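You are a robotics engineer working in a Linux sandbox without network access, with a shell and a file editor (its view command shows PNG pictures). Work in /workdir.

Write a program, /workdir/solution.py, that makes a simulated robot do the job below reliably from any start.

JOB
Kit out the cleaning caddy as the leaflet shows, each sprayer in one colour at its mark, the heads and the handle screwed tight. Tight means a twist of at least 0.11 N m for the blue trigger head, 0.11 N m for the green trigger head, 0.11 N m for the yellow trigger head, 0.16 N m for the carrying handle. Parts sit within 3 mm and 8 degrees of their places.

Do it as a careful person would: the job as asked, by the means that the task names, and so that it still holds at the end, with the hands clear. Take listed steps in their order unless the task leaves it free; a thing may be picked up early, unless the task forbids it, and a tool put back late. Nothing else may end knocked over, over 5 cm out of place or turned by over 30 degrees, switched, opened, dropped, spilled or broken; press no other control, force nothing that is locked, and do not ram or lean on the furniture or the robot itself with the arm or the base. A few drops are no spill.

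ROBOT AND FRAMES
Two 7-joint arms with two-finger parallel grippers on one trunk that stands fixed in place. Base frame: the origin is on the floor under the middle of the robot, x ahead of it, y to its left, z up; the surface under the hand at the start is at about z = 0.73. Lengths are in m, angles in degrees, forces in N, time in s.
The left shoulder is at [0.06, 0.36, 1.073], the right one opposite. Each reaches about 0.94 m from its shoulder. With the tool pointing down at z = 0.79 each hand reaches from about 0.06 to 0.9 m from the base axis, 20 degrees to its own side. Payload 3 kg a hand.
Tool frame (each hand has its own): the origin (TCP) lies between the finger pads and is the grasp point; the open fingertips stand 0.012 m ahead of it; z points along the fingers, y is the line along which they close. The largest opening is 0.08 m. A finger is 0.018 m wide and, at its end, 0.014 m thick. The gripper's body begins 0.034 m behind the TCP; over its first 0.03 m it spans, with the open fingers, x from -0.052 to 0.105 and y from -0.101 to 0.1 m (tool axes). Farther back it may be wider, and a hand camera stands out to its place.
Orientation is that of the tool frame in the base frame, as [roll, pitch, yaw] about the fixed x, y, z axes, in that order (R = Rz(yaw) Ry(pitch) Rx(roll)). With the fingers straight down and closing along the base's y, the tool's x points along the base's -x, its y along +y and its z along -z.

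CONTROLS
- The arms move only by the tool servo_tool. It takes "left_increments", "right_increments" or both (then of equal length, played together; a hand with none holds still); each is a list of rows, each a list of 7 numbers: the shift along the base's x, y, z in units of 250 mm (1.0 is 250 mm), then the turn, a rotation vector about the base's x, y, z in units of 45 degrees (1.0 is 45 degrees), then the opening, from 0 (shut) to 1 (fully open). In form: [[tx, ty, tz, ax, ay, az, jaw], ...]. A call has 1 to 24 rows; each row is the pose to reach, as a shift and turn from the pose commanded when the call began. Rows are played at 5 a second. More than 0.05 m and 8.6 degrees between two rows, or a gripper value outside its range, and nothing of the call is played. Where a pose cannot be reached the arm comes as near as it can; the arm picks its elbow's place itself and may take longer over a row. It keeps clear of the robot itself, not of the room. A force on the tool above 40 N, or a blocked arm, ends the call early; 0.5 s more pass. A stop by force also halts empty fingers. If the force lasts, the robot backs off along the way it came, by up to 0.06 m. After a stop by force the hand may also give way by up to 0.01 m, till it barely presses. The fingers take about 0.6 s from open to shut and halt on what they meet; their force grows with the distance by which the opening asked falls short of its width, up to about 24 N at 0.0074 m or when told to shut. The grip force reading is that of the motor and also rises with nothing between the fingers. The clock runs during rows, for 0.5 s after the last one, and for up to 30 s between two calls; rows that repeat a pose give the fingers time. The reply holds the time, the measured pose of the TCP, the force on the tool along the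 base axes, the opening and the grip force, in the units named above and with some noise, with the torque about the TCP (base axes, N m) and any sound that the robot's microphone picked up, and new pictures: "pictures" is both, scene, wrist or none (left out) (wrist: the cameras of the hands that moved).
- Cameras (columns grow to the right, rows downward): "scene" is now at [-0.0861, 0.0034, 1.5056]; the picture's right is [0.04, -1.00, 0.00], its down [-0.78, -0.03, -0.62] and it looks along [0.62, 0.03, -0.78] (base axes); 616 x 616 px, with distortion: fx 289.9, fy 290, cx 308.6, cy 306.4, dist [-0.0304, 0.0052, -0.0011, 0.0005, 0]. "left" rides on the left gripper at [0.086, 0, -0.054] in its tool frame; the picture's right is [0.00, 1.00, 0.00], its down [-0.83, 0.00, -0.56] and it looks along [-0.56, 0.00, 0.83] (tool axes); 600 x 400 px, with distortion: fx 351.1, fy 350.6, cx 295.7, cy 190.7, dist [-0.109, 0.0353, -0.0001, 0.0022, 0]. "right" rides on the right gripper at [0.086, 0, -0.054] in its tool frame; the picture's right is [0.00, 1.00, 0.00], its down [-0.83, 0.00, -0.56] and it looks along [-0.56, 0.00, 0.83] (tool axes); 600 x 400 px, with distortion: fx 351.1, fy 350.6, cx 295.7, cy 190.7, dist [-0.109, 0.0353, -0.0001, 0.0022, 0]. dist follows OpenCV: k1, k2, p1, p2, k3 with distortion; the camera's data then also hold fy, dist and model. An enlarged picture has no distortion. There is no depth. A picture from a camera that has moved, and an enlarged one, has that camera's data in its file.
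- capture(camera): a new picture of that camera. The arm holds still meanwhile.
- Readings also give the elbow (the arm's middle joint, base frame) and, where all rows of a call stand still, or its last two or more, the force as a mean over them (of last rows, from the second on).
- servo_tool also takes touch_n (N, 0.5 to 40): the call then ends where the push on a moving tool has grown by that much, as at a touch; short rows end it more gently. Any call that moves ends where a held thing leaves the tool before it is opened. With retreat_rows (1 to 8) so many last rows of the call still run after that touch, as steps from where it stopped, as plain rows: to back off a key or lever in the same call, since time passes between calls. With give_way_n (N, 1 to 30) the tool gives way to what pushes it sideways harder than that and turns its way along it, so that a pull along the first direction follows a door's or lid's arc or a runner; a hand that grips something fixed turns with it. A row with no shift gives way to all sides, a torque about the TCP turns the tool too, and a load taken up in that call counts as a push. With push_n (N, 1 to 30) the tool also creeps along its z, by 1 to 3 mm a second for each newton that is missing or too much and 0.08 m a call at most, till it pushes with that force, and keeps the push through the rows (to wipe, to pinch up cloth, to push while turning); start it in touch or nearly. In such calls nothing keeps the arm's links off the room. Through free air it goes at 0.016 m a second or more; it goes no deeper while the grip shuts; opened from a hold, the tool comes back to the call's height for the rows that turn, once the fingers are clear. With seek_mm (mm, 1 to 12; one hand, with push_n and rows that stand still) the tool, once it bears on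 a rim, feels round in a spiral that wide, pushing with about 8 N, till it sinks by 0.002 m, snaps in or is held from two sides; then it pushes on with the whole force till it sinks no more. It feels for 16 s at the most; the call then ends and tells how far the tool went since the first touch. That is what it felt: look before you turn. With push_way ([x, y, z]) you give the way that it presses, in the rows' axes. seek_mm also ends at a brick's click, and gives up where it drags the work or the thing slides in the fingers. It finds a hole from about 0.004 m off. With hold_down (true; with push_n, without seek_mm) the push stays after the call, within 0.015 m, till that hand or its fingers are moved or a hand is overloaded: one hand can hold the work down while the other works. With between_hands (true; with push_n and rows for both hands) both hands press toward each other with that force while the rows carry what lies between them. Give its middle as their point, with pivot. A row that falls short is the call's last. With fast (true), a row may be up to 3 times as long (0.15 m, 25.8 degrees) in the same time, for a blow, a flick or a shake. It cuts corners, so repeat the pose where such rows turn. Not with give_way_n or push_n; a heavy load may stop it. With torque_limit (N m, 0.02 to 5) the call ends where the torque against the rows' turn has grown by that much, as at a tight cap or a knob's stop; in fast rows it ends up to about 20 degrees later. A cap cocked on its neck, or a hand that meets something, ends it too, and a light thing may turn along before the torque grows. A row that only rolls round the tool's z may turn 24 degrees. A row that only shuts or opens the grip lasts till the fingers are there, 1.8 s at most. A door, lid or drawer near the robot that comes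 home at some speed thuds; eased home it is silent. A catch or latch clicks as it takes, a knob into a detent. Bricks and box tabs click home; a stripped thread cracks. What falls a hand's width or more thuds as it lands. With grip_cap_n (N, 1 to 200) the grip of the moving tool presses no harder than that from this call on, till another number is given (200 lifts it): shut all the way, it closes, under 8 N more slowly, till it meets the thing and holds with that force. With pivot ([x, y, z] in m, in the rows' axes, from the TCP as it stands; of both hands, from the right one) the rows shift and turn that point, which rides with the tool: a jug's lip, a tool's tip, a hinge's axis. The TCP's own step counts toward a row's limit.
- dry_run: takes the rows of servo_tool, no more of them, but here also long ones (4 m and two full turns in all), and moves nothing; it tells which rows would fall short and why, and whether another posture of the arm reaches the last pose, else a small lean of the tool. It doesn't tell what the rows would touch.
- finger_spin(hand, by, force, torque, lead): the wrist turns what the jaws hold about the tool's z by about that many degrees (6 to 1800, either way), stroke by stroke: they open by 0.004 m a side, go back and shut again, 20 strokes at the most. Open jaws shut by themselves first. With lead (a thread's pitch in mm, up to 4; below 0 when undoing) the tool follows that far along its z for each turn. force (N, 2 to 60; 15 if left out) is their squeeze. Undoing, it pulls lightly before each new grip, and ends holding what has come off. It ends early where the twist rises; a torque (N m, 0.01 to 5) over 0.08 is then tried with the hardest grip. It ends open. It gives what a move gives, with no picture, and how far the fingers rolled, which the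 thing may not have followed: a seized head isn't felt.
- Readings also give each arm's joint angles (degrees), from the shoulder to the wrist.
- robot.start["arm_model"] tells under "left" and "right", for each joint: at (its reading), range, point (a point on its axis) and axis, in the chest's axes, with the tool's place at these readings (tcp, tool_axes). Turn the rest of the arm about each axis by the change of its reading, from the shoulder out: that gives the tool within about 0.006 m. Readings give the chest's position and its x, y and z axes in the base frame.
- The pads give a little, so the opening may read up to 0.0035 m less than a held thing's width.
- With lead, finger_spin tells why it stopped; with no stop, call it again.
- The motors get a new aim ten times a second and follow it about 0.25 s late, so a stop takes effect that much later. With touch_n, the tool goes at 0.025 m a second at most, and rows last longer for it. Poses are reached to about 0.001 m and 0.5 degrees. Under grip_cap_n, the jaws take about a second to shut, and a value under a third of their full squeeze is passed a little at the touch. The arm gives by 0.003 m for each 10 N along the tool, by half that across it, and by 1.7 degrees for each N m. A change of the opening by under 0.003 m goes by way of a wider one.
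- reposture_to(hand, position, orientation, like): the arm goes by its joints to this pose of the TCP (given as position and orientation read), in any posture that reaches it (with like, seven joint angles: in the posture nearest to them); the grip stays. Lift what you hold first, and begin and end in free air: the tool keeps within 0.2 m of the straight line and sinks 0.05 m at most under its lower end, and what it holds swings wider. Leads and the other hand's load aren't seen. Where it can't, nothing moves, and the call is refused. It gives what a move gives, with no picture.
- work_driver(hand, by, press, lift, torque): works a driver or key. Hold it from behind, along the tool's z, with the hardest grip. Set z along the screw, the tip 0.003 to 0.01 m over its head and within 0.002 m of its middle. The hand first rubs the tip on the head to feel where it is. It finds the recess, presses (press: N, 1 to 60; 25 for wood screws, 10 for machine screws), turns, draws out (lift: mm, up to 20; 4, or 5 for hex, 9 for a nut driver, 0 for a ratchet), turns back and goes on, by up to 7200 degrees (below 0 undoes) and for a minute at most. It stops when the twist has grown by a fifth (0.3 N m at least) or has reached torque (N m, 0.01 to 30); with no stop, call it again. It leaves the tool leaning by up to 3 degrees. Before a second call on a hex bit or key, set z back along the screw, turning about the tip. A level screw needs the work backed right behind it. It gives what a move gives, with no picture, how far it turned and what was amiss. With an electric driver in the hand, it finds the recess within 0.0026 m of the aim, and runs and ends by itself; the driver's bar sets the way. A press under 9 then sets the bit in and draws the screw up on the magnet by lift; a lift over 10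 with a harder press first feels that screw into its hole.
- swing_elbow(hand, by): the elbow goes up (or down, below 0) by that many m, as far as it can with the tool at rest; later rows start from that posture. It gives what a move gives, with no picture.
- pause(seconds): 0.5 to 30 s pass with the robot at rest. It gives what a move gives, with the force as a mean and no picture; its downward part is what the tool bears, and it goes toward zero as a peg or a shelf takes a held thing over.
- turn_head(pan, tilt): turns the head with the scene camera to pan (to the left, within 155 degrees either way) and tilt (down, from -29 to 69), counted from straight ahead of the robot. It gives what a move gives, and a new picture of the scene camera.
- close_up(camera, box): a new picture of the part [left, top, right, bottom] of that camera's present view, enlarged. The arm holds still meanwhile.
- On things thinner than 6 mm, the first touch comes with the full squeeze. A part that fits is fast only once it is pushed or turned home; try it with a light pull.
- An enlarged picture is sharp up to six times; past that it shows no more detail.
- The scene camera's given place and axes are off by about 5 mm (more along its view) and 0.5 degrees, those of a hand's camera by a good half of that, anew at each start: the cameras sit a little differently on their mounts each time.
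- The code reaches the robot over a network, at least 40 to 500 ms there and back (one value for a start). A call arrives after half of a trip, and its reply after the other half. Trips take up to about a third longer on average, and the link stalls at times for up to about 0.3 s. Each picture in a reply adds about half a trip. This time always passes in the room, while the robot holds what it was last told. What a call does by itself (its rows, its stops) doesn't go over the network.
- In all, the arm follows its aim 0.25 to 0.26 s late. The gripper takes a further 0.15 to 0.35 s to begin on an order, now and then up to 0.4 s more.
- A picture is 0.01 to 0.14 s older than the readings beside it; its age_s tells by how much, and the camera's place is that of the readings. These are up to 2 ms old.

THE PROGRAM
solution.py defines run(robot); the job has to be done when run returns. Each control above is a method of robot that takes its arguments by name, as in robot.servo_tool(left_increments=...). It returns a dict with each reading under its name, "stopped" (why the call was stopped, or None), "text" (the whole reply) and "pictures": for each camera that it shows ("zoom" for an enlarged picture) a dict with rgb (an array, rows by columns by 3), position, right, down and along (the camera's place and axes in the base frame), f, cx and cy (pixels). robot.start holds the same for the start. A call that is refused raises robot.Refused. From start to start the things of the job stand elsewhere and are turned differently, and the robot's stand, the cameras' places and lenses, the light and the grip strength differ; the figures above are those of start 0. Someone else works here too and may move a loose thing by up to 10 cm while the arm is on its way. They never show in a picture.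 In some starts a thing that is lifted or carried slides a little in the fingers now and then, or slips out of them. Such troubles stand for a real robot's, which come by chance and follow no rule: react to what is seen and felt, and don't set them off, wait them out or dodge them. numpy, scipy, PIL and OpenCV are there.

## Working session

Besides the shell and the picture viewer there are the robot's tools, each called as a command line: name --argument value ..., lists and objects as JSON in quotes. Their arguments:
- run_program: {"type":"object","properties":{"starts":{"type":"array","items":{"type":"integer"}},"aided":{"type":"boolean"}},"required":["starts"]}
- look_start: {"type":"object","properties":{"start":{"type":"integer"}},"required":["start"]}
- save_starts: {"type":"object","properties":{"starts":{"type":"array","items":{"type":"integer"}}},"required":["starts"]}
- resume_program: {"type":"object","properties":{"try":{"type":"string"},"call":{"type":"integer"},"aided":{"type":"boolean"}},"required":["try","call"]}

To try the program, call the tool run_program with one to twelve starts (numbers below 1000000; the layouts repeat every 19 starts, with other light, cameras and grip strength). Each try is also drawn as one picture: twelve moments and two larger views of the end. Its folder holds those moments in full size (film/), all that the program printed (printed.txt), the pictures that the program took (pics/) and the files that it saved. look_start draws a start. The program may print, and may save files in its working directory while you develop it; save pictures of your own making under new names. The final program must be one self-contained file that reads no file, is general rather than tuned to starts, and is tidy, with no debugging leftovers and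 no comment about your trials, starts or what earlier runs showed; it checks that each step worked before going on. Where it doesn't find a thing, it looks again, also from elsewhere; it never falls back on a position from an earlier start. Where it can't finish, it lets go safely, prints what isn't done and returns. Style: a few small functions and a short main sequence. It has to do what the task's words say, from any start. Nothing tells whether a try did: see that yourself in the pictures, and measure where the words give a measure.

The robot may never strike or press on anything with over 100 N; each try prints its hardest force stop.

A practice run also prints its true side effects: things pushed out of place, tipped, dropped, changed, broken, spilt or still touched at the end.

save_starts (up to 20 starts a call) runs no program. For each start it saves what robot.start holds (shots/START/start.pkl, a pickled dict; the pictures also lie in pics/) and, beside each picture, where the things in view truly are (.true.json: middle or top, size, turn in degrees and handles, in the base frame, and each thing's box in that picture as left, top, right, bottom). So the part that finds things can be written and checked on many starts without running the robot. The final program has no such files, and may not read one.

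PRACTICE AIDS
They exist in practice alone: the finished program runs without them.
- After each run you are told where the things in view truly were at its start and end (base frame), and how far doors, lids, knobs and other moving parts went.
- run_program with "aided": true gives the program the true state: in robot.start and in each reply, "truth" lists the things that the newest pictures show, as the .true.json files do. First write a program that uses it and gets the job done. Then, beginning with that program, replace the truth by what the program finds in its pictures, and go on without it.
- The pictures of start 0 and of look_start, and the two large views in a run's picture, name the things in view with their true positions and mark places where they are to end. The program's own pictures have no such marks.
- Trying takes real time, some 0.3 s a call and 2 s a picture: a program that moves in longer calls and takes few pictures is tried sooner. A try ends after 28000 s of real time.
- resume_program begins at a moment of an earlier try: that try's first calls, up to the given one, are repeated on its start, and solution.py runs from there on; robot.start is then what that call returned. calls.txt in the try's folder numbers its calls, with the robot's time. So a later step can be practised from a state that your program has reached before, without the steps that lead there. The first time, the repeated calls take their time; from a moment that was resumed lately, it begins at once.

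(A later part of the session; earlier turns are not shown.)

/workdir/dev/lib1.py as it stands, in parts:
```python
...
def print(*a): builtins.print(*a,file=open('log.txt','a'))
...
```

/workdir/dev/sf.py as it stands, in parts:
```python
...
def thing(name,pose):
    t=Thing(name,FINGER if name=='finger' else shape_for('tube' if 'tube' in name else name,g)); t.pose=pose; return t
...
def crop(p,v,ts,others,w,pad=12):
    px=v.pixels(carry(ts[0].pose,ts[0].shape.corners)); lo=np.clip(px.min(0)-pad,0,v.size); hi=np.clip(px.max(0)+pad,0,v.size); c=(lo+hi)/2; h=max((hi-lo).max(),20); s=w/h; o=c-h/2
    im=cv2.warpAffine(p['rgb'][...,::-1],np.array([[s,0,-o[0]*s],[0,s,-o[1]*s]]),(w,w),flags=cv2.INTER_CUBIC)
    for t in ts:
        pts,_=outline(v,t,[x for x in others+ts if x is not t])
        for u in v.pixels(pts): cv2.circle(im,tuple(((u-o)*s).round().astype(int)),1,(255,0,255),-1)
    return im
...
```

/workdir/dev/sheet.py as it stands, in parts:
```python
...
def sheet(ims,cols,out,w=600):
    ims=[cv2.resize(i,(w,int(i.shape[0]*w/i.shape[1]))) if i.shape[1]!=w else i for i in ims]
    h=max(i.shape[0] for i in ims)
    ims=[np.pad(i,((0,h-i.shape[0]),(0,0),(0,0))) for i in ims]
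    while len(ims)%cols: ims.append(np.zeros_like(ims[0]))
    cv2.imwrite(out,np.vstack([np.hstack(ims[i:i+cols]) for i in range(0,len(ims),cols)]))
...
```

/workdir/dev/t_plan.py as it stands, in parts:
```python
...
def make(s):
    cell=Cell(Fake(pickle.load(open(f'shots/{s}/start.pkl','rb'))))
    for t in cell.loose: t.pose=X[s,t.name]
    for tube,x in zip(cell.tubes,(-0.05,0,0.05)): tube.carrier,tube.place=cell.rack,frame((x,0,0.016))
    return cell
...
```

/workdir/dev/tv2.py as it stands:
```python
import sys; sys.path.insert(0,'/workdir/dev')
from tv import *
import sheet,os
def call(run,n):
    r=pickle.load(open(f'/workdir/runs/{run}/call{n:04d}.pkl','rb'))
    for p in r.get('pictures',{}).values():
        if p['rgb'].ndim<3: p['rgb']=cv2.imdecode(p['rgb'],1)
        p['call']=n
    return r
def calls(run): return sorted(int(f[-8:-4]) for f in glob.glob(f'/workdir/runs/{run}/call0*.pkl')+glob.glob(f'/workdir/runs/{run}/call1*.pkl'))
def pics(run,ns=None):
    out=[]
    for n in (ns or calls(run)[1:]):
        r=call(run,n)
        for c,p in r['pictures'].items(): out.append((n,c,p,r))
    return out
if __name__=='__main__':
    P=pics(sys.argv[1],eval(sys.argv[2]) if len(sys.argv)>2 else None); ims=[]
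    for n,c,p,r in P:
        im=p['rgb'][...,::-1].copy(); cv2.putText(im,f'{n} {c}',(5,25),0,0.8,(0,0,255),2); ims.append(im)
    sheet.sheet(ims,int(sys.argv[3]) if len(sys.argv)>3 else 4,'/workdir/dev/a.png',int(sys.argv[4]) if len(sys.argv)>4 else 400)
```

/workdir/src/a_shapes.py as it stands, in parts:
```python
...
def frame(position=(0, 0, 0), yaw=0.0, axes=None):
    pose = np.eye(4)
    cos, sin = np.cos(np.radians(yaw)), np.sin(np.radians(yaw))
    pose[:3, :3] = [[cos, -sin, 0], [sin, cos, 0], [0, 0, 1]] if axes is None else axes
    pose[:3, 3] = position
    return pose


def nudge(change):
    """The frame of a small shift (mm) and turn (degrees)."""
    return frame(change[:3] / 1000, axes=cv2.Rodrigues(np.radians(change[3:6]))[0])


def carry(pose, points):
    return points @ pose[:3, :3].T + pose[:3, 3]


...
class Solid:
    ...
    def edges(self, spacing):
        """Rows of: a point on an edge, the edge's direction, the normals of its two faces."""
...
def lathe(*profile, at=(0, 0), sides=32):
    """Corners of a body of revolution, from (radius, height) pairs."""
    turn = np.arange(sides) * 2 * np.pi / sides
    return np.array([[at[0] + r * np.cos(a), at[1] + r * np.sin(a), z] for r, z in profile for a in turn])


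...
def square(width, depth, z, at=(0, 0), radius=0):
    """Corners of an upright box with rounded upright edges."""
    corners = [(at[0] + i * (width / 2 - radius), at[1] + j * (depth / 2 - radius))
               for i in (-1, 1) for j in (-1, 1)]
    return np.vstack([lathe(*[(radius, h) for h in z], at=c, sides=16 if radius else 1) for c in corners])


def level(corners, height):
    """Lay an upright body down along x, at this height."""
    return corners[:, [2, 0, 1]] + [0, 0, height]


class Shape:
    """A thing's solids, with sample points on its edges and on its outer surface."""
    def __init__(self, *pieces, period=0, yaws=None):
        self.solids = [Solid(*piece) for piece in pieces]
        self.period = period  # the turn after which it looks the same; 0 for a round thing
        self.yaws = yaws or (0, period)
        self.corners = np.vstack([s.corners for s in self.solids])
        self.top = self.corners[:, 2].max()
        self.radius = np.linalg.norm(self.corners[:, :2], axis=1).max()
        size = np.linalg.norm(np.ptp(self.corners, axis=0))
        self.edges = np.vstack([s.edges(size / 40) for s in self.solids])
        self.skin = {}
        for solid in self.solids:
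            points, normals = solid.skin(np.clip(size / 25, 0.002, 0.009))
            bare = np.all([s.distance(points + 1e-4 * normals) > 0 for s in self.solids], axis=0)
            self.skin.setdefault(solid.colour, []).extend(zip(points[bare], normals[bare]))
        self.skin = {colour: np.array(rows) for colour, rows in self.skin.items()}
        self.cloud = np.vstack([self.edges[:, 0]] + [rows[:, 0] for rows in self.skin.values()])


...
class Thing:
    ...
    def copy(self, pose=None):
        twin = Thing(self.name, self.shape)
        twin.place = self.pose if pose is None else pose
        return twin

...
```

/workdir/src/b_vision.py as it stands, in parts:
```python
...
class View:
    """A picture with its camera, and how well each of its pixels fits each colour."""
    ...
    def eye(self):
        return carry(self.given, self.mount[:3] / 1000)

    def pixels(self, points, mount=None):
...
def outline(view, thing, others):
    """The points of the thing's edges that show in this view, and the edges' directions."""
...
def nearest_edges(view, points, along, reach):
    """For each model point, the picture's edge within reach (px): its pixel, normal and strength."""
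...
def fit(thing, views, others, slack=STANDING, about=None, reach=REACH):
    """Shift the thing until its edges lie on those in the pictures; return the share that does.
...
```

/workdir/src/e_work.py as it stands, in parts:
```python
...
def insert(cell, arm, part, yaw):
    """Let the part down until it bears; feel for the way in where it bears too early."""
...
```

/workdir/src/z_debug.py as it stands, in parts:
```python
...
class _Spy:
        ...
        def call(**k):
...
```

View /workdir/start0/pics/000_scene.png

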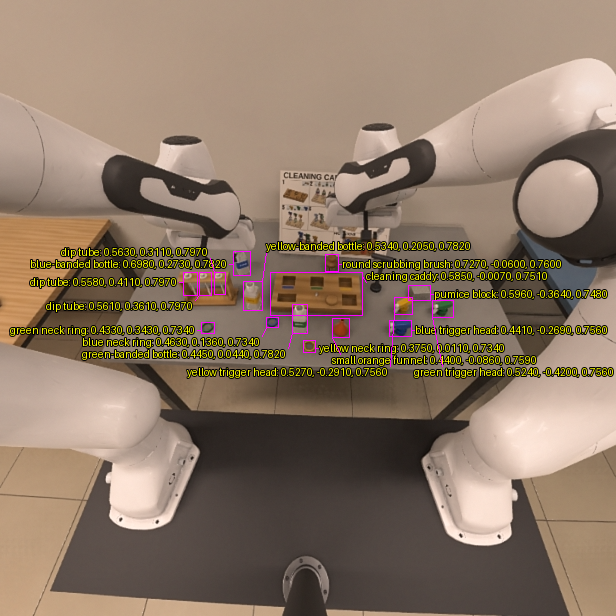

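```bash
cd /workdir && cat dev/tv.py dev/sheet.py; cat > dev/orb.py <<'EOF'
import sys; sys.path.insert(0,'/workdir/dev')
from sf import *
import re
from scipy.spatial import cKDTree
def load(run):
    st=pickle.load(open(sorted(glob.glob(f'/workdir/runs/{run}/state*.pkl'))[0],'rb'))
    T={}
    for n,d in st['things'].items():
        if d['carrier'] is None: T[n]=thing(n,d['place'])
    for n,d in st['things'].items():
        if d['carrier']: T[n]=thing(n,T[d['carrier']].pose@d['place'])
    O={}
    for l in open(f'/workdir/runs/{run}/log.txt'):
        m=re.match(r'\[(\d+) \d+\] ORBIT (.*)',l)
        if m:
            r=call(run,int(m[1])); side,p=list(r['pictures'].items())[0]
            pose=frame(r[side+'_position'],axes=Rotation.from_euler('xyz',r[side+'_orientation'],degrees=True).as_matrix())
            fg=[thing('finger',pose@frame(yaw=y)@frame((0,r[side+'_opening']/2,0))) for y in (0,180)]
            v=View(p,st['arms'][side]['mount'].copy(),fg); v.p=p; v.side=side; v.run=run
            O.setdefault(m[2],[]).append(v)
    return T,O
def show(T,O,name,w=500,cols=3,fitit=True,sel=None,bare=False,pad=8):
    t=T[name]; V=O[name]; oth=[x for x in T.values() if x is not t]
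    if fitit: print(name,fit(t,V,oth,reach=(4,3,2,1.5,1,1)))
    ims=[crop(v.p,v,[t],oth,w,pad) if not bare else crop_bare(v,t,w,pad) for i,v in enumerate(V) if sel is None or i in sel]
    return ims
def crop_bare(v,t,w,pad):
    px=v.pixels(carry(t.pose,t.shape.corners)); lo=np.clip(px.min(0)-pad,0,v.size); hi=np.clip(px.max(0)+pad,0,v.size); c=(lo+hi)/2; h=max((hi-lo).max(),20); s=w/h; o=c-h/2
    return cv2.warpAffine(v.p['rgb'][...,::-1],np.array([[s,0,-o[0]*s],[0,s,-o[1]*s]]),(w,w),flags=cv2.INTER_CUBIC)
if __name__=='__main__':
    T,O=load(sys.argv[1]); ims=[]
    for n in sys.argv[2].split(','): ims+=show(T,O,n,bare=len(sys.argv)>4,sel=eval(sys.argv[3]))
    sheet.sheet(ims,3,'/workdir/dev/a.png',500)
EOF
python dev/orb.py 017_start12 "blue bottle,green neck ring" "[0,1,2]" bare
```

```text
import sys,pickle,glob,time
sys.path.insert(0,'/workdir/dev')
import numpy as np
np.set_printoptions(precision=2,suppress=True,linewidth=170)
def load(run,i): return pickle.load(open(f'/workdir/runs/{run}/shot{i:03d}.pkl','rb'))
def src(*names):
    return ''.join(open(f'/workdir/src/{n}.py').read() for n in names)
def truth_pose(t,g):
    p=np.array([*t['centre'][:2],t['foot_top_z'][0]])
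    if 'head' in t['name']: p[:2]+=0.0085*np.array([np.cos(np.radians(t['yaw'])),np.sin(np.radians(t['yaw']))])
    return g['frame'](p,t['yaw'])
def shape_for(name,g,cache={}):
    if name not in cache:
        c=name.replace('-',' ').split()[0]
        for k in ('bottle','ring','head'):
            if k in name: cache[name]=g[k+'_shape'](c)
        for k in ('caddy','tube','funnel','brush','pumice','handle','rack','leaflet'):
            if k in name and name not in cache: cache[name]=g[k+'_shape']()
    return cache[name]
def true_things(start,g):
    T=json.load(open(f'/workdir/shots/{start}/pics/000_scene.true.json'))['things']; out=[]
    for t in T:
        if 'leaflet' in t['name'] or 'rack' in t['name'] or 'handle' in t['name']: continue
        x=g['Thing'](t['name'],shape_for(t['name'],g)); x.pose=truth_pose(t,g); out.append(x)
    return out
import json,cv2
def draw(p,view,things,g,s=2,flip=False):
    im=cv2.resize(p['rgb'][...,::-1],None,fx=s,fy=s,interpolation=cv2.INTER_CUBIC)
    for t in things:
        if t.place is None: continue
        pts,_=g['outline'](view,t,[o for o in things if o is not t and o.place is not None])
        for u in view.pixels(pts): cv2.circle(im,tuple(((u+0.5)*s-0.5).round().astype(int)),0 if s<3 else 1,(255,0,255),-1)
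    return im
import sys,pickle,cv2,numpy as np,glob
def sheet(ims,cols,out,w=600):
    ims=[cv2.resize(i,(w,int(i.shape[0]*w/i.shape[1]))) if i.shape[1]!=w else i for i in ims]
    h=max(i.shape[0] for i in ims)
    ims=[np.pad(i,((0,h-i.shape[0]),(0,0),(0,0))) for i in ims]
    while len(ims)%cols: ims.append(np.zeros_like(ims[0]))
    cv2.imwrite(out,np.vstack([np.hstack(ims[i:i+cols]) for i in range(0,len(ims),cols)]))
if __name__=='__main__':
    run=sys.argv[1]; ids=eval(sys.argv[2]); ims=[]
    for i in ids:
        p=pickle.load(open(f'{run}/shot{i:03d}.pkl','rb')); im=p['rgb'][...,::-1].copy()
        cv2.putText(im,f"{i} {p['tag']}",(5,20),0,0.6,(0,0,255),2); ims.append(im)
    sheet(ims,int(sys.argv[3]) if len(sys.argv)>3 else 3,'dev/a.png')
blue bottle 0.5354716181755066
green neck ring 0.7680686712265015
```

View /workdir/dev/a.png

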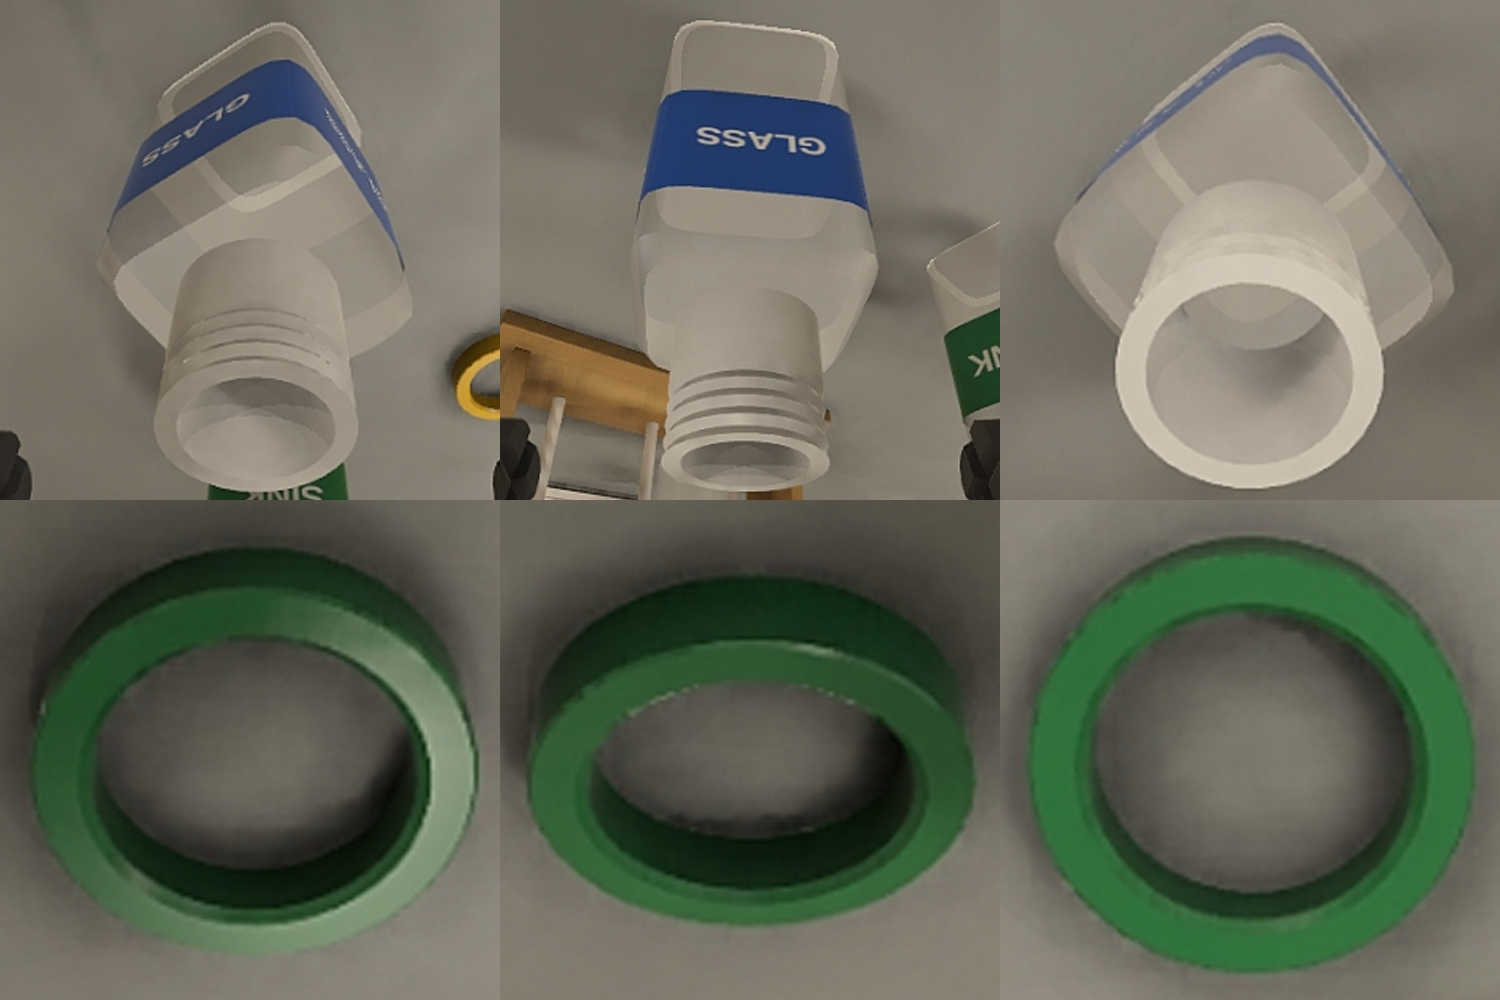

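```bash
cd /workdir && cat > dev/refine.py <<'EOF'
import sys; sys.path.insert(0,'/workdir/dev')
from orb import *
def refine(make,P,free,objs,reach=(2,1.5,1.2,1,0.8,0.8,0.6,0.6),mount_slack=(0.5,0.5,0.5,0.1,0.1,0.1,0.1),verbose=True):
    """objs: list of (thing, views, others)"""
    P=dict(P); keys=sorted({(v.run,v.side) for _,V,_ in objs for v in V}); P0=dict(P)
    dm={k:np.zeros(7) for k in keys}
    for span in reach:
        S=make(**P); D=[]
        for k in free:
            S2=make(**{**P,k:P[k]+0.02}); tree=cKDTree(np.c_[S2.edges[:,0],1e-4*(S2.edges[:,2]+S2.edges[:,3])]); d,i=tree.query(np.c_[S.edges[:,0],1e-4*(S.edges[:,2]+S.edges[:,3])])
            mv=(S2.edges[i,0]-S.edges[:,0])/0.02; mv[np.linalg.norm(mv,axis=1)>0.004]=0; D.append(mv)
        tree=cKDTree(S.edges[:,0]); n=len(free)+3*len(objs)+7*len(keys); H=np.zeros((n,n)); b=np.zeros(n); Q=[]
        for j,(t,V,O) in enumerate(objs):
            t.shape=S
            for v in V:
                pts,al=outline(v,t,O)
                if len(pts)<8: continue
                mmpx=v.focal[0]/np.linalg.norm(pts.mean(0)-v.eye)/1000
                within=max(1.5,span*mmpx); pix,ac,st=nearest_edges(v,pts,al,within)
                idx=tree.query(carry(np.linalg.inv(t.pose),pts))[1]; base=v.pixels(pts); r=((base-pix)*ac).sum(1); J=np.zeros((len(pts),n))
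                f=lambda p,m=None:((v.pixels(p,m)-base)*ac).sum(1)
                for k,mv in enumerate(D): J[:,k]=f(pts+0.01*mv[idx]@t.pose[:3,:3].T)/0.01
                for k,a in enumerate((0,1,5)): J[:,len(free)+3*j+k]=f(carry(t.pose@nudge(0.01*np.eye(6)[a])@np.linalg.inv(t.pose),pts))/0.01
                o=len(free)+3*len(objs)+7*keys.index((v.run,v.side))
                for k in range(7): J[:,o+k]=f(pts,v.mount+0.01*np.eye(7)[k])/0.01
                w=st/(1+(3*r/within)**2)/within**2; H+=J.T@(w[:,None]*J); b+=J.T@(w*r); Q.append(np.mean(st*(abs(r)<0.6*within)))
        pri=np.r_[np.full(len(free),2.),np.full(3*len(objs),10.),np.tile(mount_slack,len(keys))]
        cur=np.r_[[P[k]-P0[k] for k in free],np.zeros(3*len(objs)),np.concatenate([dm[k] for k in keys])]
        s=-np.linalg.solve(H+np.diag(1/pri**2),b+cur/pri**2)*1.2
        for k,name in enumerate(free): P[name]+=s[k]
        for j,(t,V,O) in enumerate(objs):
            x=s[len(free)+3*j:][:3]; t.pose=t.pose@nudge(np.array([x[0],x[1],0,0,0,x[2] if S.period else 0]))
        for i,k in enumerate(keys):
            x=s[len(free)+3*len(objs)+7*i:][:7]; dm[k]+=x
            for _,V,_ in objs:
                for v in V:
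                    if (v.run,v.side)==k: v.mount=v.mount+x
    sd=np.sqrt(np.diag(np.linalg.inv(H+np.diag(1/pri**2))))
    S=make(**P)
    for t,_,_ in objs: t.shape=S
    print('q',np.mean(Q).round(2),' '.join(f'{k}={P[k]:.1f}({sd[i]:.1f})' for i,k in enumerate(free))); print({k[0][-3:]+k[1][0]:dm[k].round(2) for k in keys})
    return P
DATA=[load('017_start12'),load('017_start1')]
def objs_of(*names,skip=()):
    out=[]
    for i,(T,O) in enumerate(DATA):
        for n in names:
            if n in O and (i,n) not in skip:
                t=T[n]; oth=[x for x in T.values() if x is not t]; fit(t,O[n],oth,reach=(4,3,2,1.5)); out.append((t,O[n],oth))
    return out
def picture(objs,sel,w=500,cols=3,pad=8,out='a'):
    sheet.sheet([crop(objs[i][1][j].p,objs[i][1][j],[objs[i][0]],objs[i][2],w,pad) for i,j in sel],cols,f'/workdir/dev/{out}.png',w)
EOF
cat > dev/r1.py <<'EOF'
from refine import *
def bottle(bw,br,z0,z1,w,r,sh,sw,nb,nr,top,ri,tr,tz):
    return Shape(("blue", square(bw,bw,(z0,z1),radius=br)),
        (None, np.vstack([square(w,w,(0,sh),radius=r), square(sw,sw,(nb,),radius=5)])),
        ("white", lathe((nr,nb),(nr,top))),
        (None, lathe((ri,top),(ri,top+0.15))),period=90)
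P=dict(bw=44.4,br=6,z0=31,z1=62,w=44,r=6,sh=73,sw=38,nb=78,nr=13.2,top=104,ri=10.6,tr=0,tz=0)
o=objs_of('blue bottle','yellow bottle')
P=refine(bottle,P,['bw','br','z0','z1','w','r','sh','sw','nb','nr','top','ri'],o)
picture(o,[(0,0),(0,1),(0,2),(2,1),(3,3),(3,4)])
def ring(ro,h,b,ri): return Shape(("green", lathe((ro, 0), (ro, h-b), (ro-b, h))),(None, lathe((ri, h), (ri, h+.15))))
o=objs_of('green neck ring'); refine(ring,dict(ro=18.7,h=8,b=0.6,ri=14.2),['ro','h','b','ri'],o); picture(o,[(0,0),(0,1),(0,2),(1,1),(1,3),(1,4)],330,out='b')
EOF
cd dev && python r1.py
```

```text
q 0.8 bw=44.8(0.1) br=8.9(0.2) z0=33.3(0.1) z1=63.0(0.1) w=44.1(0.1) r=8.1(0.2) sh=73.8(0.2) sw=36.8(0.8) nb=78.3(0.4) nr=13.7(0.0) top=104.1(0.1) ri=10.6(0.0)
{'rt1l': array([ 0.03, -0.82, -0.46,  0.05,  0.04, -0.02, -0.02]), 't12l': array([-0.45, -0.32, -0.23,  0.06,  0.06,  0.08, -0.04])}Traceback (most recent call last):
  File "/workdir/dev/r1.py", line 12, in <module>
    o=objs_of('green neck ring'); refine(ring,dict(ro=18.7,h=8,b=0.6,ri=14.2),['ro','h','b','ri'],o); picture(o,[(0,0),(0,1),(0,2),(1,1),(1,3),(1,4)],330,out='b')
                                  ~~~~~~^^^^^^^^^^^^^^^^^^^^^^^^^^^^^^^^^^^^^^^^^^^^^^^^^^^^^^^^^^^^
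  File "/workdir/dev/refine.py", line 8, in refine
    S=make(**P); D=[]
  File "/workdir/dev/r1.py", line 11, in ring
    def ring(ro,h,b,ri): return Shape(("green", lathe((ro, 0), (ro, h-b), (ro-b, h))),(None, lathe((ri, h), (ri, h+.15))))
                                ~~~~~^^^^^^^^^^^^^^^^^^^^^^^^^^^^^^^^^^^^^^^^^^^^^^^^^^^^^^^^^^^^^^^^^^^^^^^^^^^^^^^^^^^^^
  File "<string>", line 150, in __init__
IndexError: too many indices for array: array is 1-dimensional, but 2 were indexed
```

View /workdir/dev/a.png

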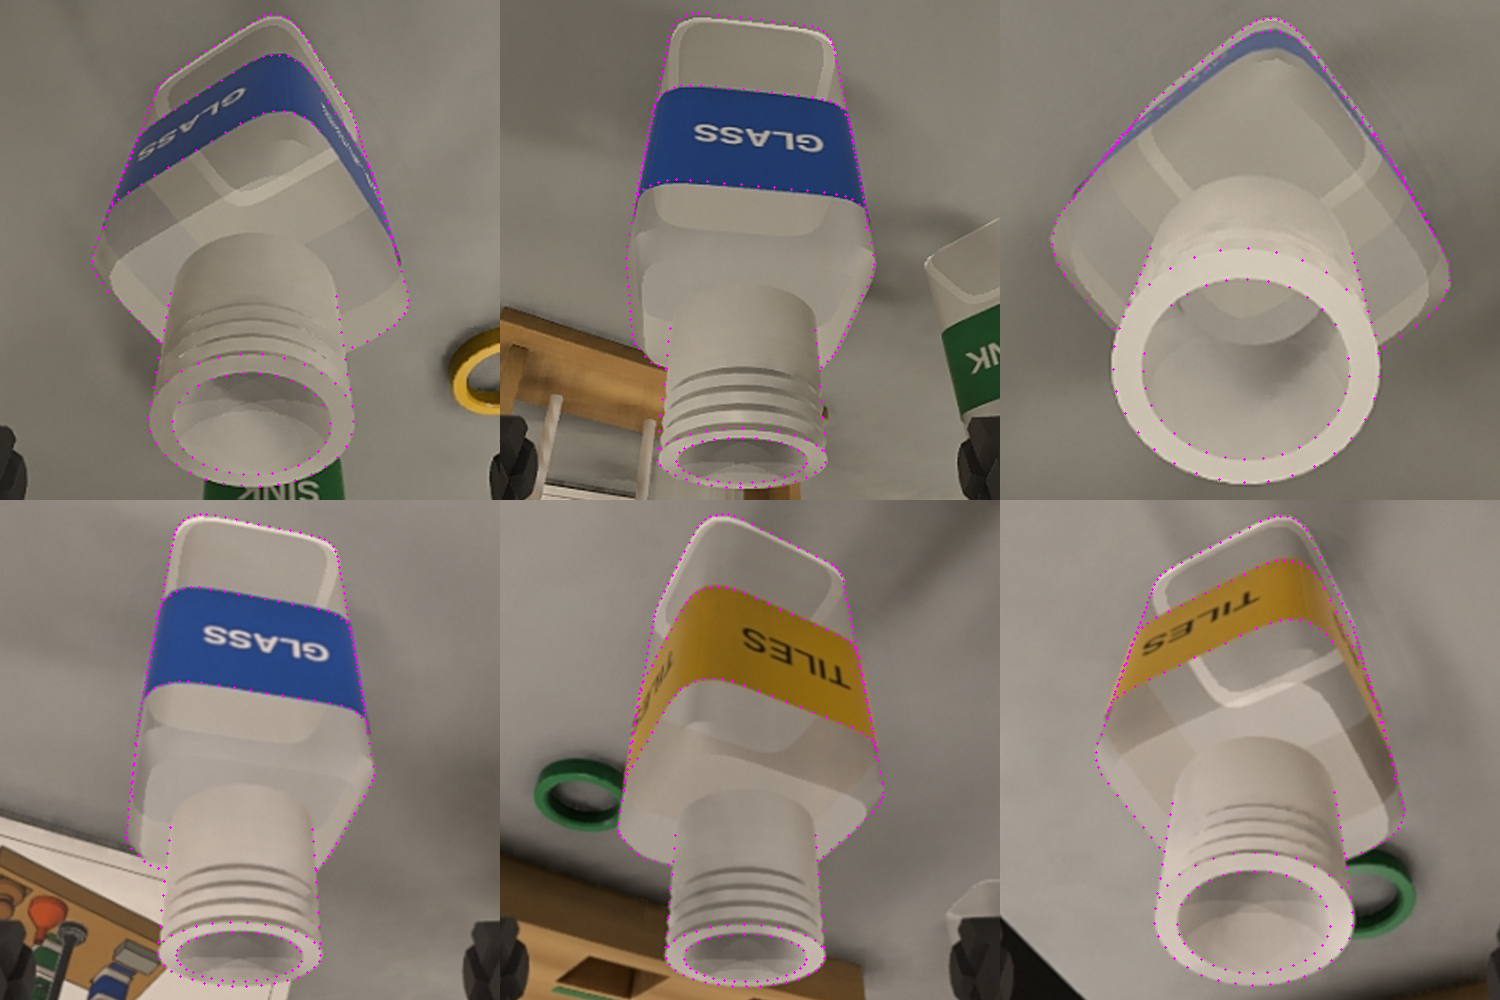

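```bash
cd /workdir && sed -i 's/self.skin = {colour: np.array(rows) for colour, rows in self.skin.items()}/self.skin = {colour: np.array(rows) for colour, rows in self.skin.items() if rows}/' src/a_shapes.py && python dev/orb.py 017_start12 "dip tube of the green bottle,yellow trigger head,funnel" "[0,1,3]" bare
```

```text
dip tube of the green bottle 0.8642531037330627
yellow trigger head 0.7258647084236145
funnel 0.6107296943664551
```

View /workdir/dev/a.png

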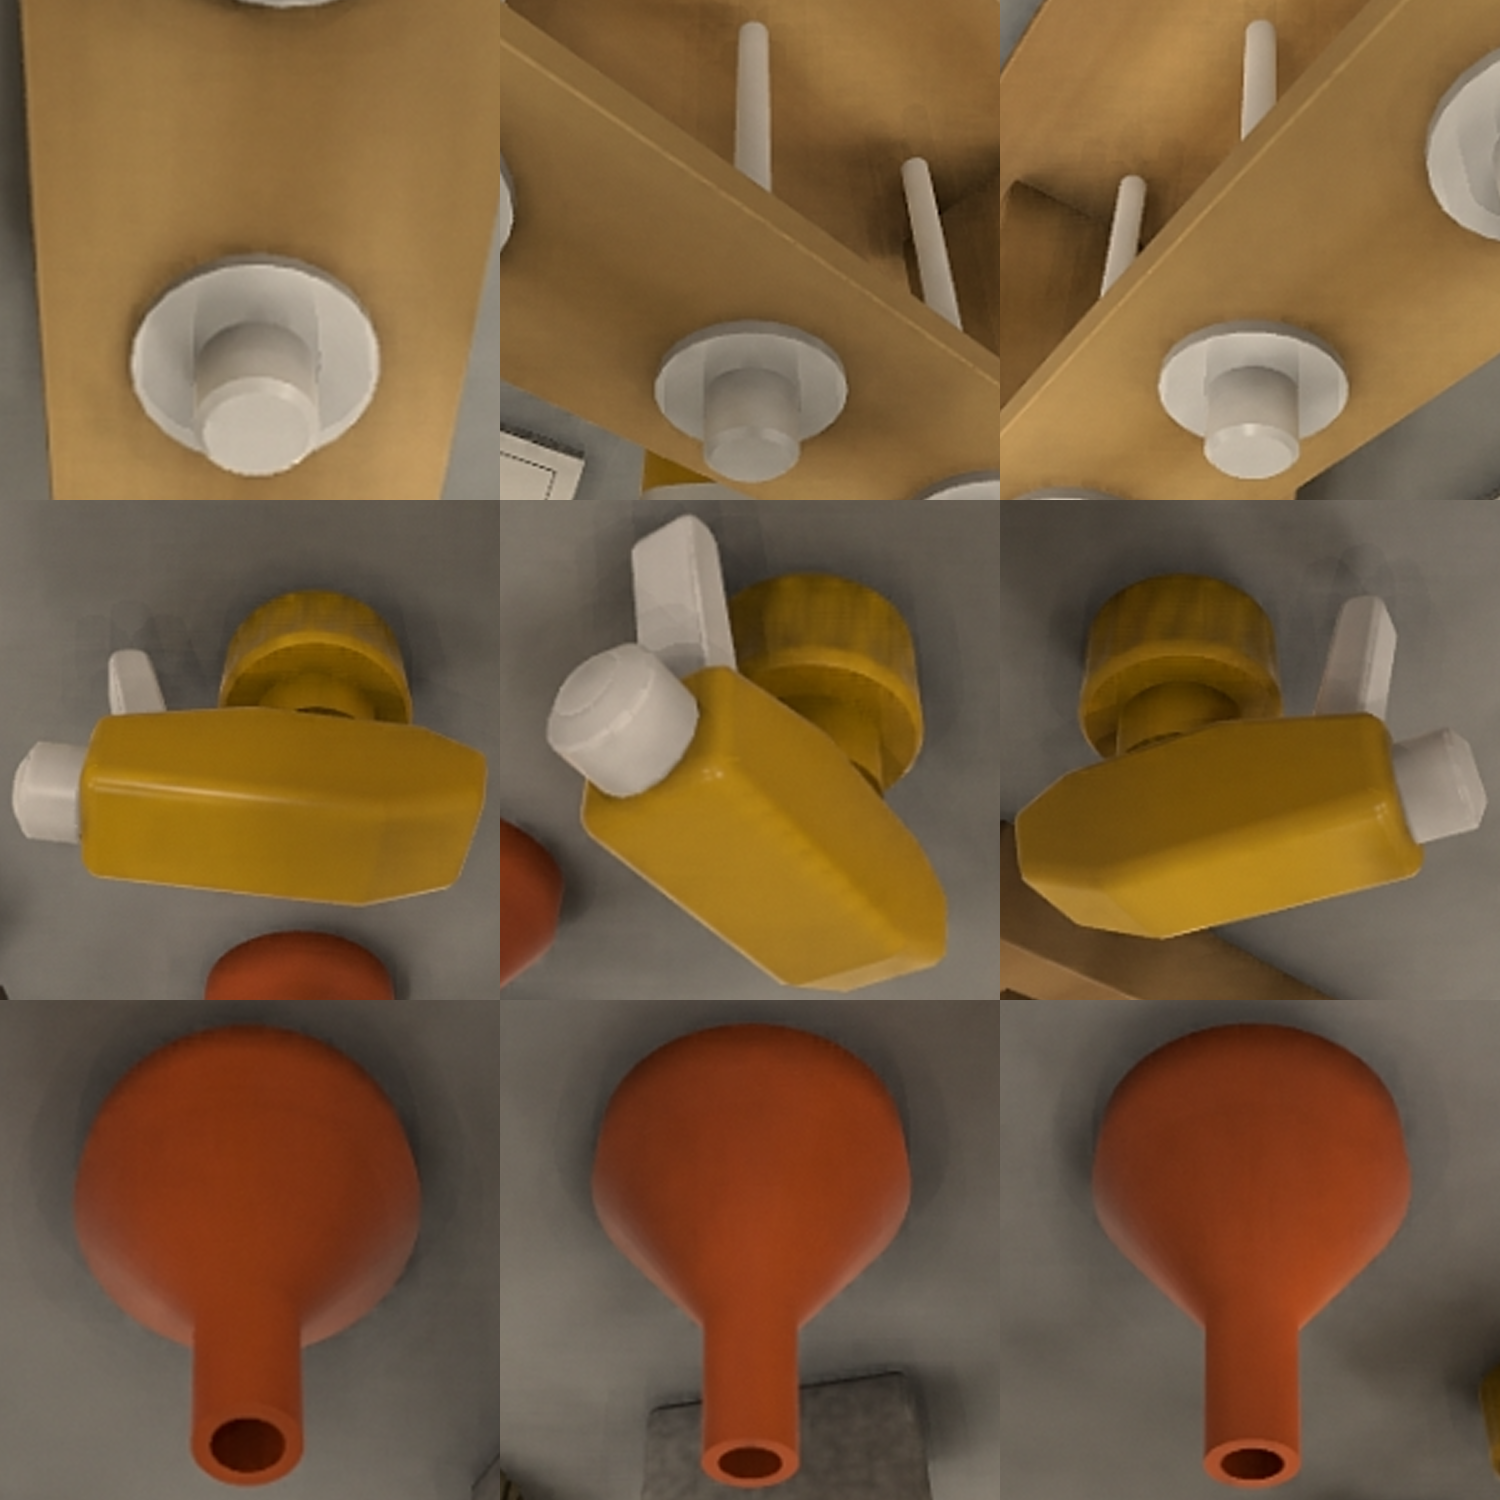

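```bash
cd /workdir && cat > dev/r2.py <<'EOF'
from refine import *
def ring(ro,h,b,ri,hi): return Shape(("green", lathe((ro, 0), (ro, h-b), (ro-b, h))),(None, lathe((ri, h), (ri, h+.15))))
o1=objs_of('green neck ring'); refine(ring,dict(ro=18.7,h=8,b=0.6,ri=14.2,hi=0),['ro','h','b','ri'],o1)
def tube(fr,f0,f1,kr,kt,b,r,z0):
    return Shape(("white", lathe((fr, f0), (fr, f1))),("white", lathe((kr, f1), (kr, kt-b), (kr-b, kt))),("white", lathe((r, z0), (r, f0), sides=12)))
o2=objs_of('dip tube of the green bottle'); refine(tube,dict(fr=12.5,f0=90,f1=92,kr=6,kt=102,b=1,r=3,z0=0),['fr','f0','f1','kr','kt','r','z0'],o2)
def funnel(r0,h0,r1,h1,r2,top,ri,rb):
    return Shape(("orange", lathe((rb, 0), (r0, h0), (r1, h1))),("orange", lathe((r1, h1), (r2, top))),(None,lathe((ri,top),(ri,top+.15))))
o3=objs_of('funnel'); refine(funnel,dict(r0=25,rb=25,h0=8,r1=6.3,h1=38,r2=5.6,top=58,ri=3.7),['r0','rb','h0','r1','h1','r2','top','ri'],o3)
picture(o1+o2+o3,[(0,0),(0,1),(1,2),(2,0),(2,1),(3,3),(4,0),(4,1),(5,3)],400)
def head(**p):
    g=type('P',(),p)
    body=[]
    for x,z0,z1,w in ((g.x0,g.a0,g.b0,g.w0),(g.x1,g.a1,g.b1,g.w1),(g.x2,g.a2,g.b2,g.w2),(g.x3,g.a3,g.b3,g.w3)):
        body+=[[x,s*y,z] for s in (-1,1) for y,z in ((w,z0+g.c),(w-g.c,z0),(w,z1-g.c),(w-g.c,z1))]
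    return Shape(("yellow", body),("yellow", lathe((g.cr, 0), (g.cr, g.ch), (g.cr-1.5, g.ch+1.5))),("yellow", lathe((g.nr, g.ch+1.5), (g.nr, 31))),
        ("white", level(lathe((g.zr, g.x0), (g.zr, g.zx), (g.zr-2, g.zx-2), sides=16), g.zh)),
        (None, [[x, y, z] for x, z in ((g.t0, 37), (g.t1, 35), (g.t2, g.u2), (g.t3, g.u3)) for y in (-g.tw, g.tw)]),period=360)
P=dict(x0=-32,a0=38,b0=52.5,w0=9.8,x1=-10,a1=31,b1=52.7,w1=10,x2=10,a2=31,b2=52.5,w2=9.8,x3=25,a3=36,b3=46.5,w3=8.5,c=1.5,cr=16.5,ch=19,nr=10,zr=7,zx=-40,zh=45.5,t0=-29,t1=-22,t2=-36,u2=12,t3=-30,u3=10,tw=4.5)
o4=objs_of('yellow trigger head','green trigger head',skip=[(1,'green trigger head')]); refine(head,P,list(P),o4,reach=(3,2,2,1.5,1.5,1.2,1,0.8,0.8,0.6,0.6))
picture(o4,[(0,0),(0,1),(0,3),(1,1),(1,2),(2,4)],out='b')
EOF
cd dev && python r2.py
```

```text
q 0.92 ro=19.0(0.1) h=6.5(0.1) b=-0.4(0.1) ri=14.0(0.1)
{'rt1l': array([ 0.14, -0.71, -0.3 , -0.01, -0.02,  0.01, -0.02]), 't12l': array([-0.26, -0.08,  0.32,  0.07, -0.01,  0.  ,  0.02])}
q 0.86 fr=12.7(0.1) f0=90.0(2.0) f1=92.3(0.3) kr=6.0(0.1) kt=102.5(0.3) r=3.2(0.1) z0=0.9(0.7)
{'rt1l': array([ 0.11, -0.3 , -0.01,  0.04,  0.01, -0.  , -0.  ]), 't12l': array([-0.33,  0.11,  0.01, -0.01,  0.02,  0.04, -0.  ])}
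q 0.84 r0=25.2(0.1) rb=24.9(0.1) h0=11.3(0.2) r1=6.3(0.1) h1=36.4(0.2) r2=6.0(0.0) top=58.3(0.2) ri=3.7(0.0)
{'rt1r': array([-0.18, -0.16, -0.08,  0.04,  0.02,  0.03,  0.  ]), 't12r': array([-0.04, -0.33,  0.02,  0.03,  0.  , -0.02, -0.  ])}
q 0.73 x0=-32.7(0.1) a0=37.8(0.3) b0=52.4(0.2) w0=9.0(0.1) x1=-10.3(1.0) a1=29.8(0.4) b1=52.6(0.3) w1=9.3(0.1) x2=9.6(0.5) a2=29.5(0.3) b2=52.2(0.3) w2=9.4(0.1) x3=24.2(0.1) a3=34.0(0.3) b3=45.5(0.2) w3=9.1(0.1) c=0.6(0.2) cr=16.9(0.1) ch=17.8(0.3) nr=10.5(0.1) zr=7.2(0.1) zx=-40.8(0.1) zh=45.7(0.1) t0=-29.0(0.3) t1=-22.7(0.3) t2=-37.3(0.2) u2=10.9(0.3) t3=-31.1(0.3) u3=8.9(0.5) tw=4.9(0.1)
{'rt1r': array([-0.06,  0.03, -0.3 ,  0.04, -0.01,  0.01, -0.01]), 't12r': array([-0.11, -0.24,  0.05,  0.  , -0.02,  0.01,  0.01])}
```

View /workdir/dev/a.png

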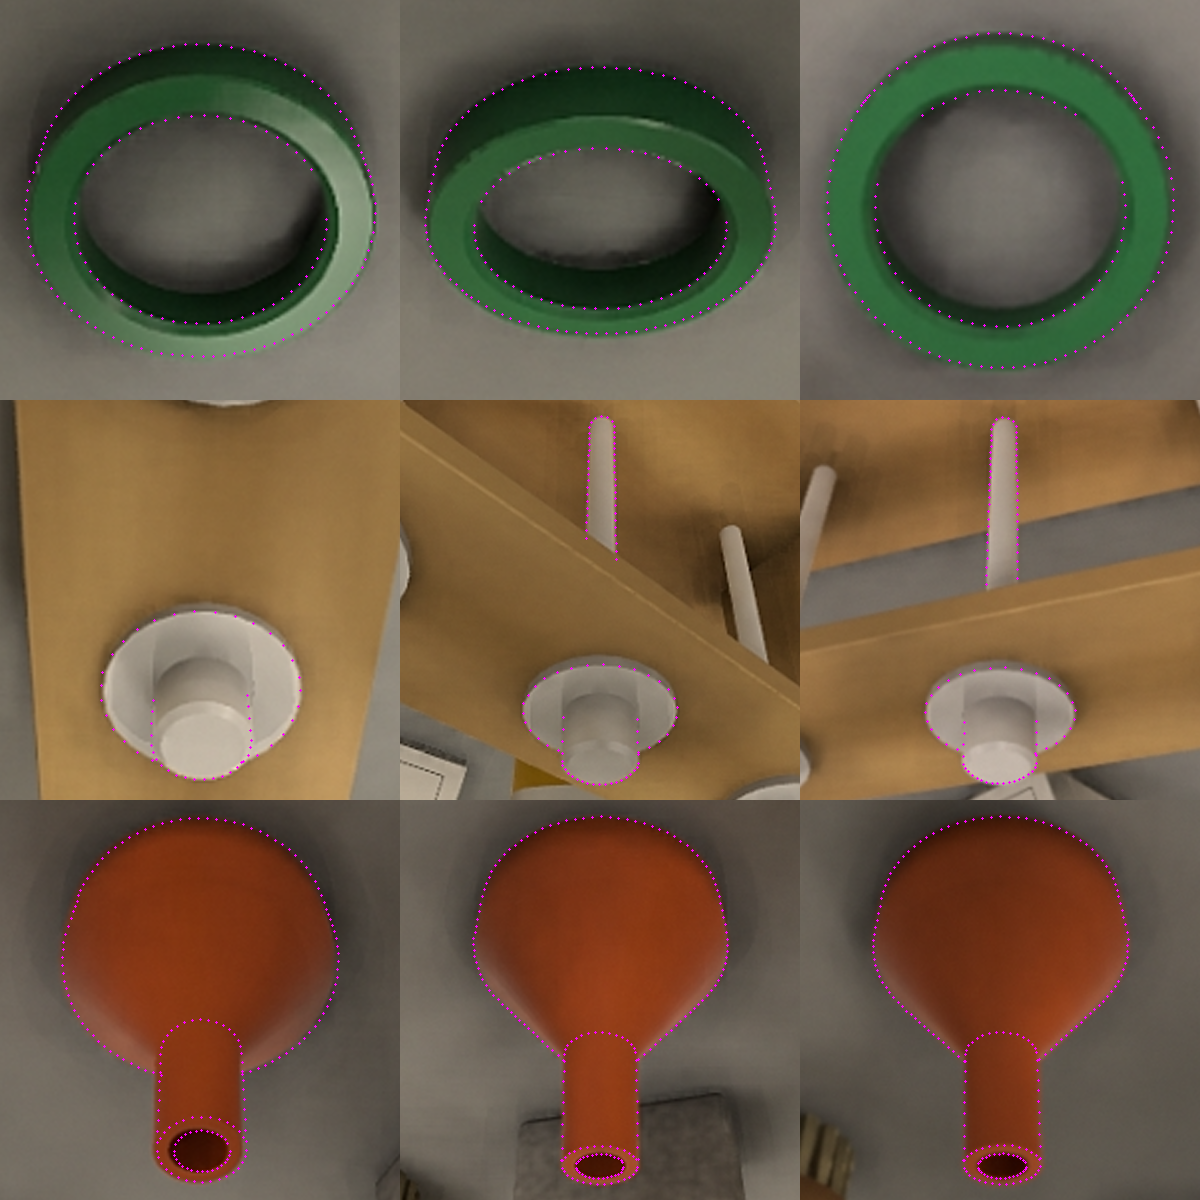

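View /workdir/dev/b.png

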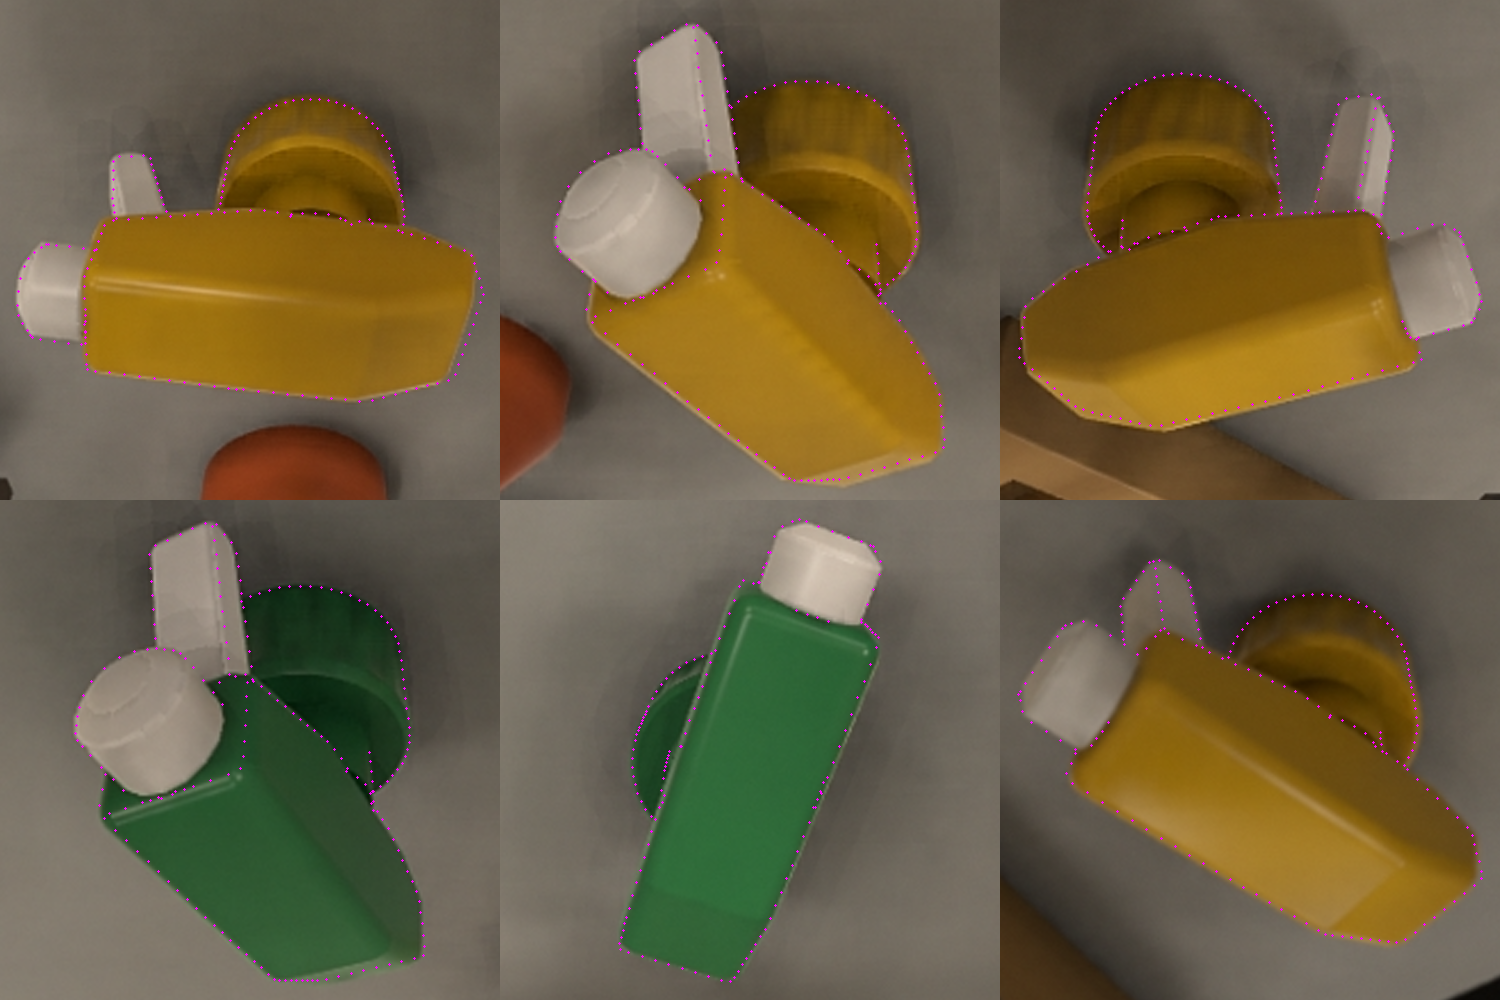

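```bash
cd /workdir && cat > dev/r3.py <<'EOF'
from refine import *
def head(**p):
    g=type('P',(),p)
    side=[(g.x0,g.z0),(g.x1,g.z1),(g.x2,g.z2),(g.x3,g.z3),(g.x4,g.z4),(g.x5,g.z5),(g.x0,g.z6)]
    side=np.array(side); m=side.mean(0)
    body=[[x,y,z] for y,size in ((g.w-g.c,1),(g.w,0.93),(-g.w+g.c,1),(-g.w,0.93)) for x,z in m+(side-m)*[0.5+size/2,size]]
    return Shape(("yellow", body),("yellow", lathe((g.cr, 0), (g.cr, g.ch), (g.cr-1.5, g.ch+1.5))),("yellow", lathe((g.nr, g.ch+1.5), (g.nr, 31))),
        ("white", level(lathe((g.zr, g.x0), (g.zr, g.zx), (g.zr-2, g.zx-2), sides=16), g.zh)),
        (None, [[x, y, z] for x, z in ((g.t0, 37), (g.t1, 35), (g.t2, g.u2), (g.t3, g.u3)) for y in (-g.tw, g.tw)]),period=360)
P=dict(x0=-32.7,z0=52.8,x1=10,z1=53,x2=23,z2=47,x3=24.5,z3=35,x4=11,z4=29.5,x5=-10,z5=29.5,z6=37.5,w=9.7,c=1.2,cr=16.9,ch=17.8,nr=10.5,zr=7.2,zx=-40.8,zh=45.7,t0=-29,t1=-22.7,t2=-37.3,u2=11,t3=-31,u3=9,tw=4.9)
o4=objs_of('yellow trigger head','green trigger head',skip=[(1,'green trigger head')]); refine(head,P,list(P),o4,reach=(3,2,2,1.5,1.5,1.2,1,0.8,0.8,0.6,0.6))
def ring(ro,h,ri): return Shape(("green", lathe((ro, 0), (ro, h-.4), (ro-.4, h))),(None, lathe((ri, h), (ri, h+.15))))
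o1=objs_of('green neck ring'); refine(ring,dict(ro=19,h=7,ri=14.),['ro','h','ri'],o1)
picture(o4,[(0,0),(0,1),(0,3),(1,1),(1,2),(2,4)],400,out='b')
T,O=DATA[0]; ims=[]
for n in ('pumice','brush','handle'): ims+=show(T,O,n,400,sel=[0,1,3,5])
sheet.sheet(ims,4,'/workdir/dev/a.png',400)
EOF
cd dev && python r3.py
```

```text
q 0.77 x0=-32.8(0.1) z0=52.3(0.1) x1=8.3(0.6) z1=52.6(0.2) x2=22.7(0.2) z2=46.9(0.2) x3=25.1(0.1) z3=35.3(0.3) x4=12.4(0.9) z4=29.2(0.3) x5=-9.9(1.0) z5=29.3(0.3) z6=37.8(0.2) w=9.3(0.0) c=0.9(0.1) cr=17.0(0.1) ch=17.4(0.3) nr=10.6(0.1) zr=7.2(0.1) zx=-40.9(0.1) zh=45.5(0.1) t0=-29.3(0.3) t1=-22.6(0.3) t2=-37.3(0.2) u2=10.5(0.3) t3=-31.2(0.3) u3=8.5(0.5) tw=4.9(0.1)
{'rt1r': array([-0.07, -0.1 , -0.28,  0.04, -0.01,  0.  , -0.01]), 't12r': array([-0.15, -0.38,  0.1 ,  0.  , -0.01,  0.02,  0.01])}
q 0.82 ro=19.4(0.1) h=6.0(0.1) ri=14.1(0.1)
{'rt1l': array([ 0.16, -0.91, -0.32,  0.08, -0.03,  0.01, -0.02]), 't12l': array([-0.26, -0.39,  0.23,  0.12, -0.01,  0.  ,  0.01])}
pumice 0.4751654863357544
brush 0.5324038863182068
handle 0.7074809074401855
```

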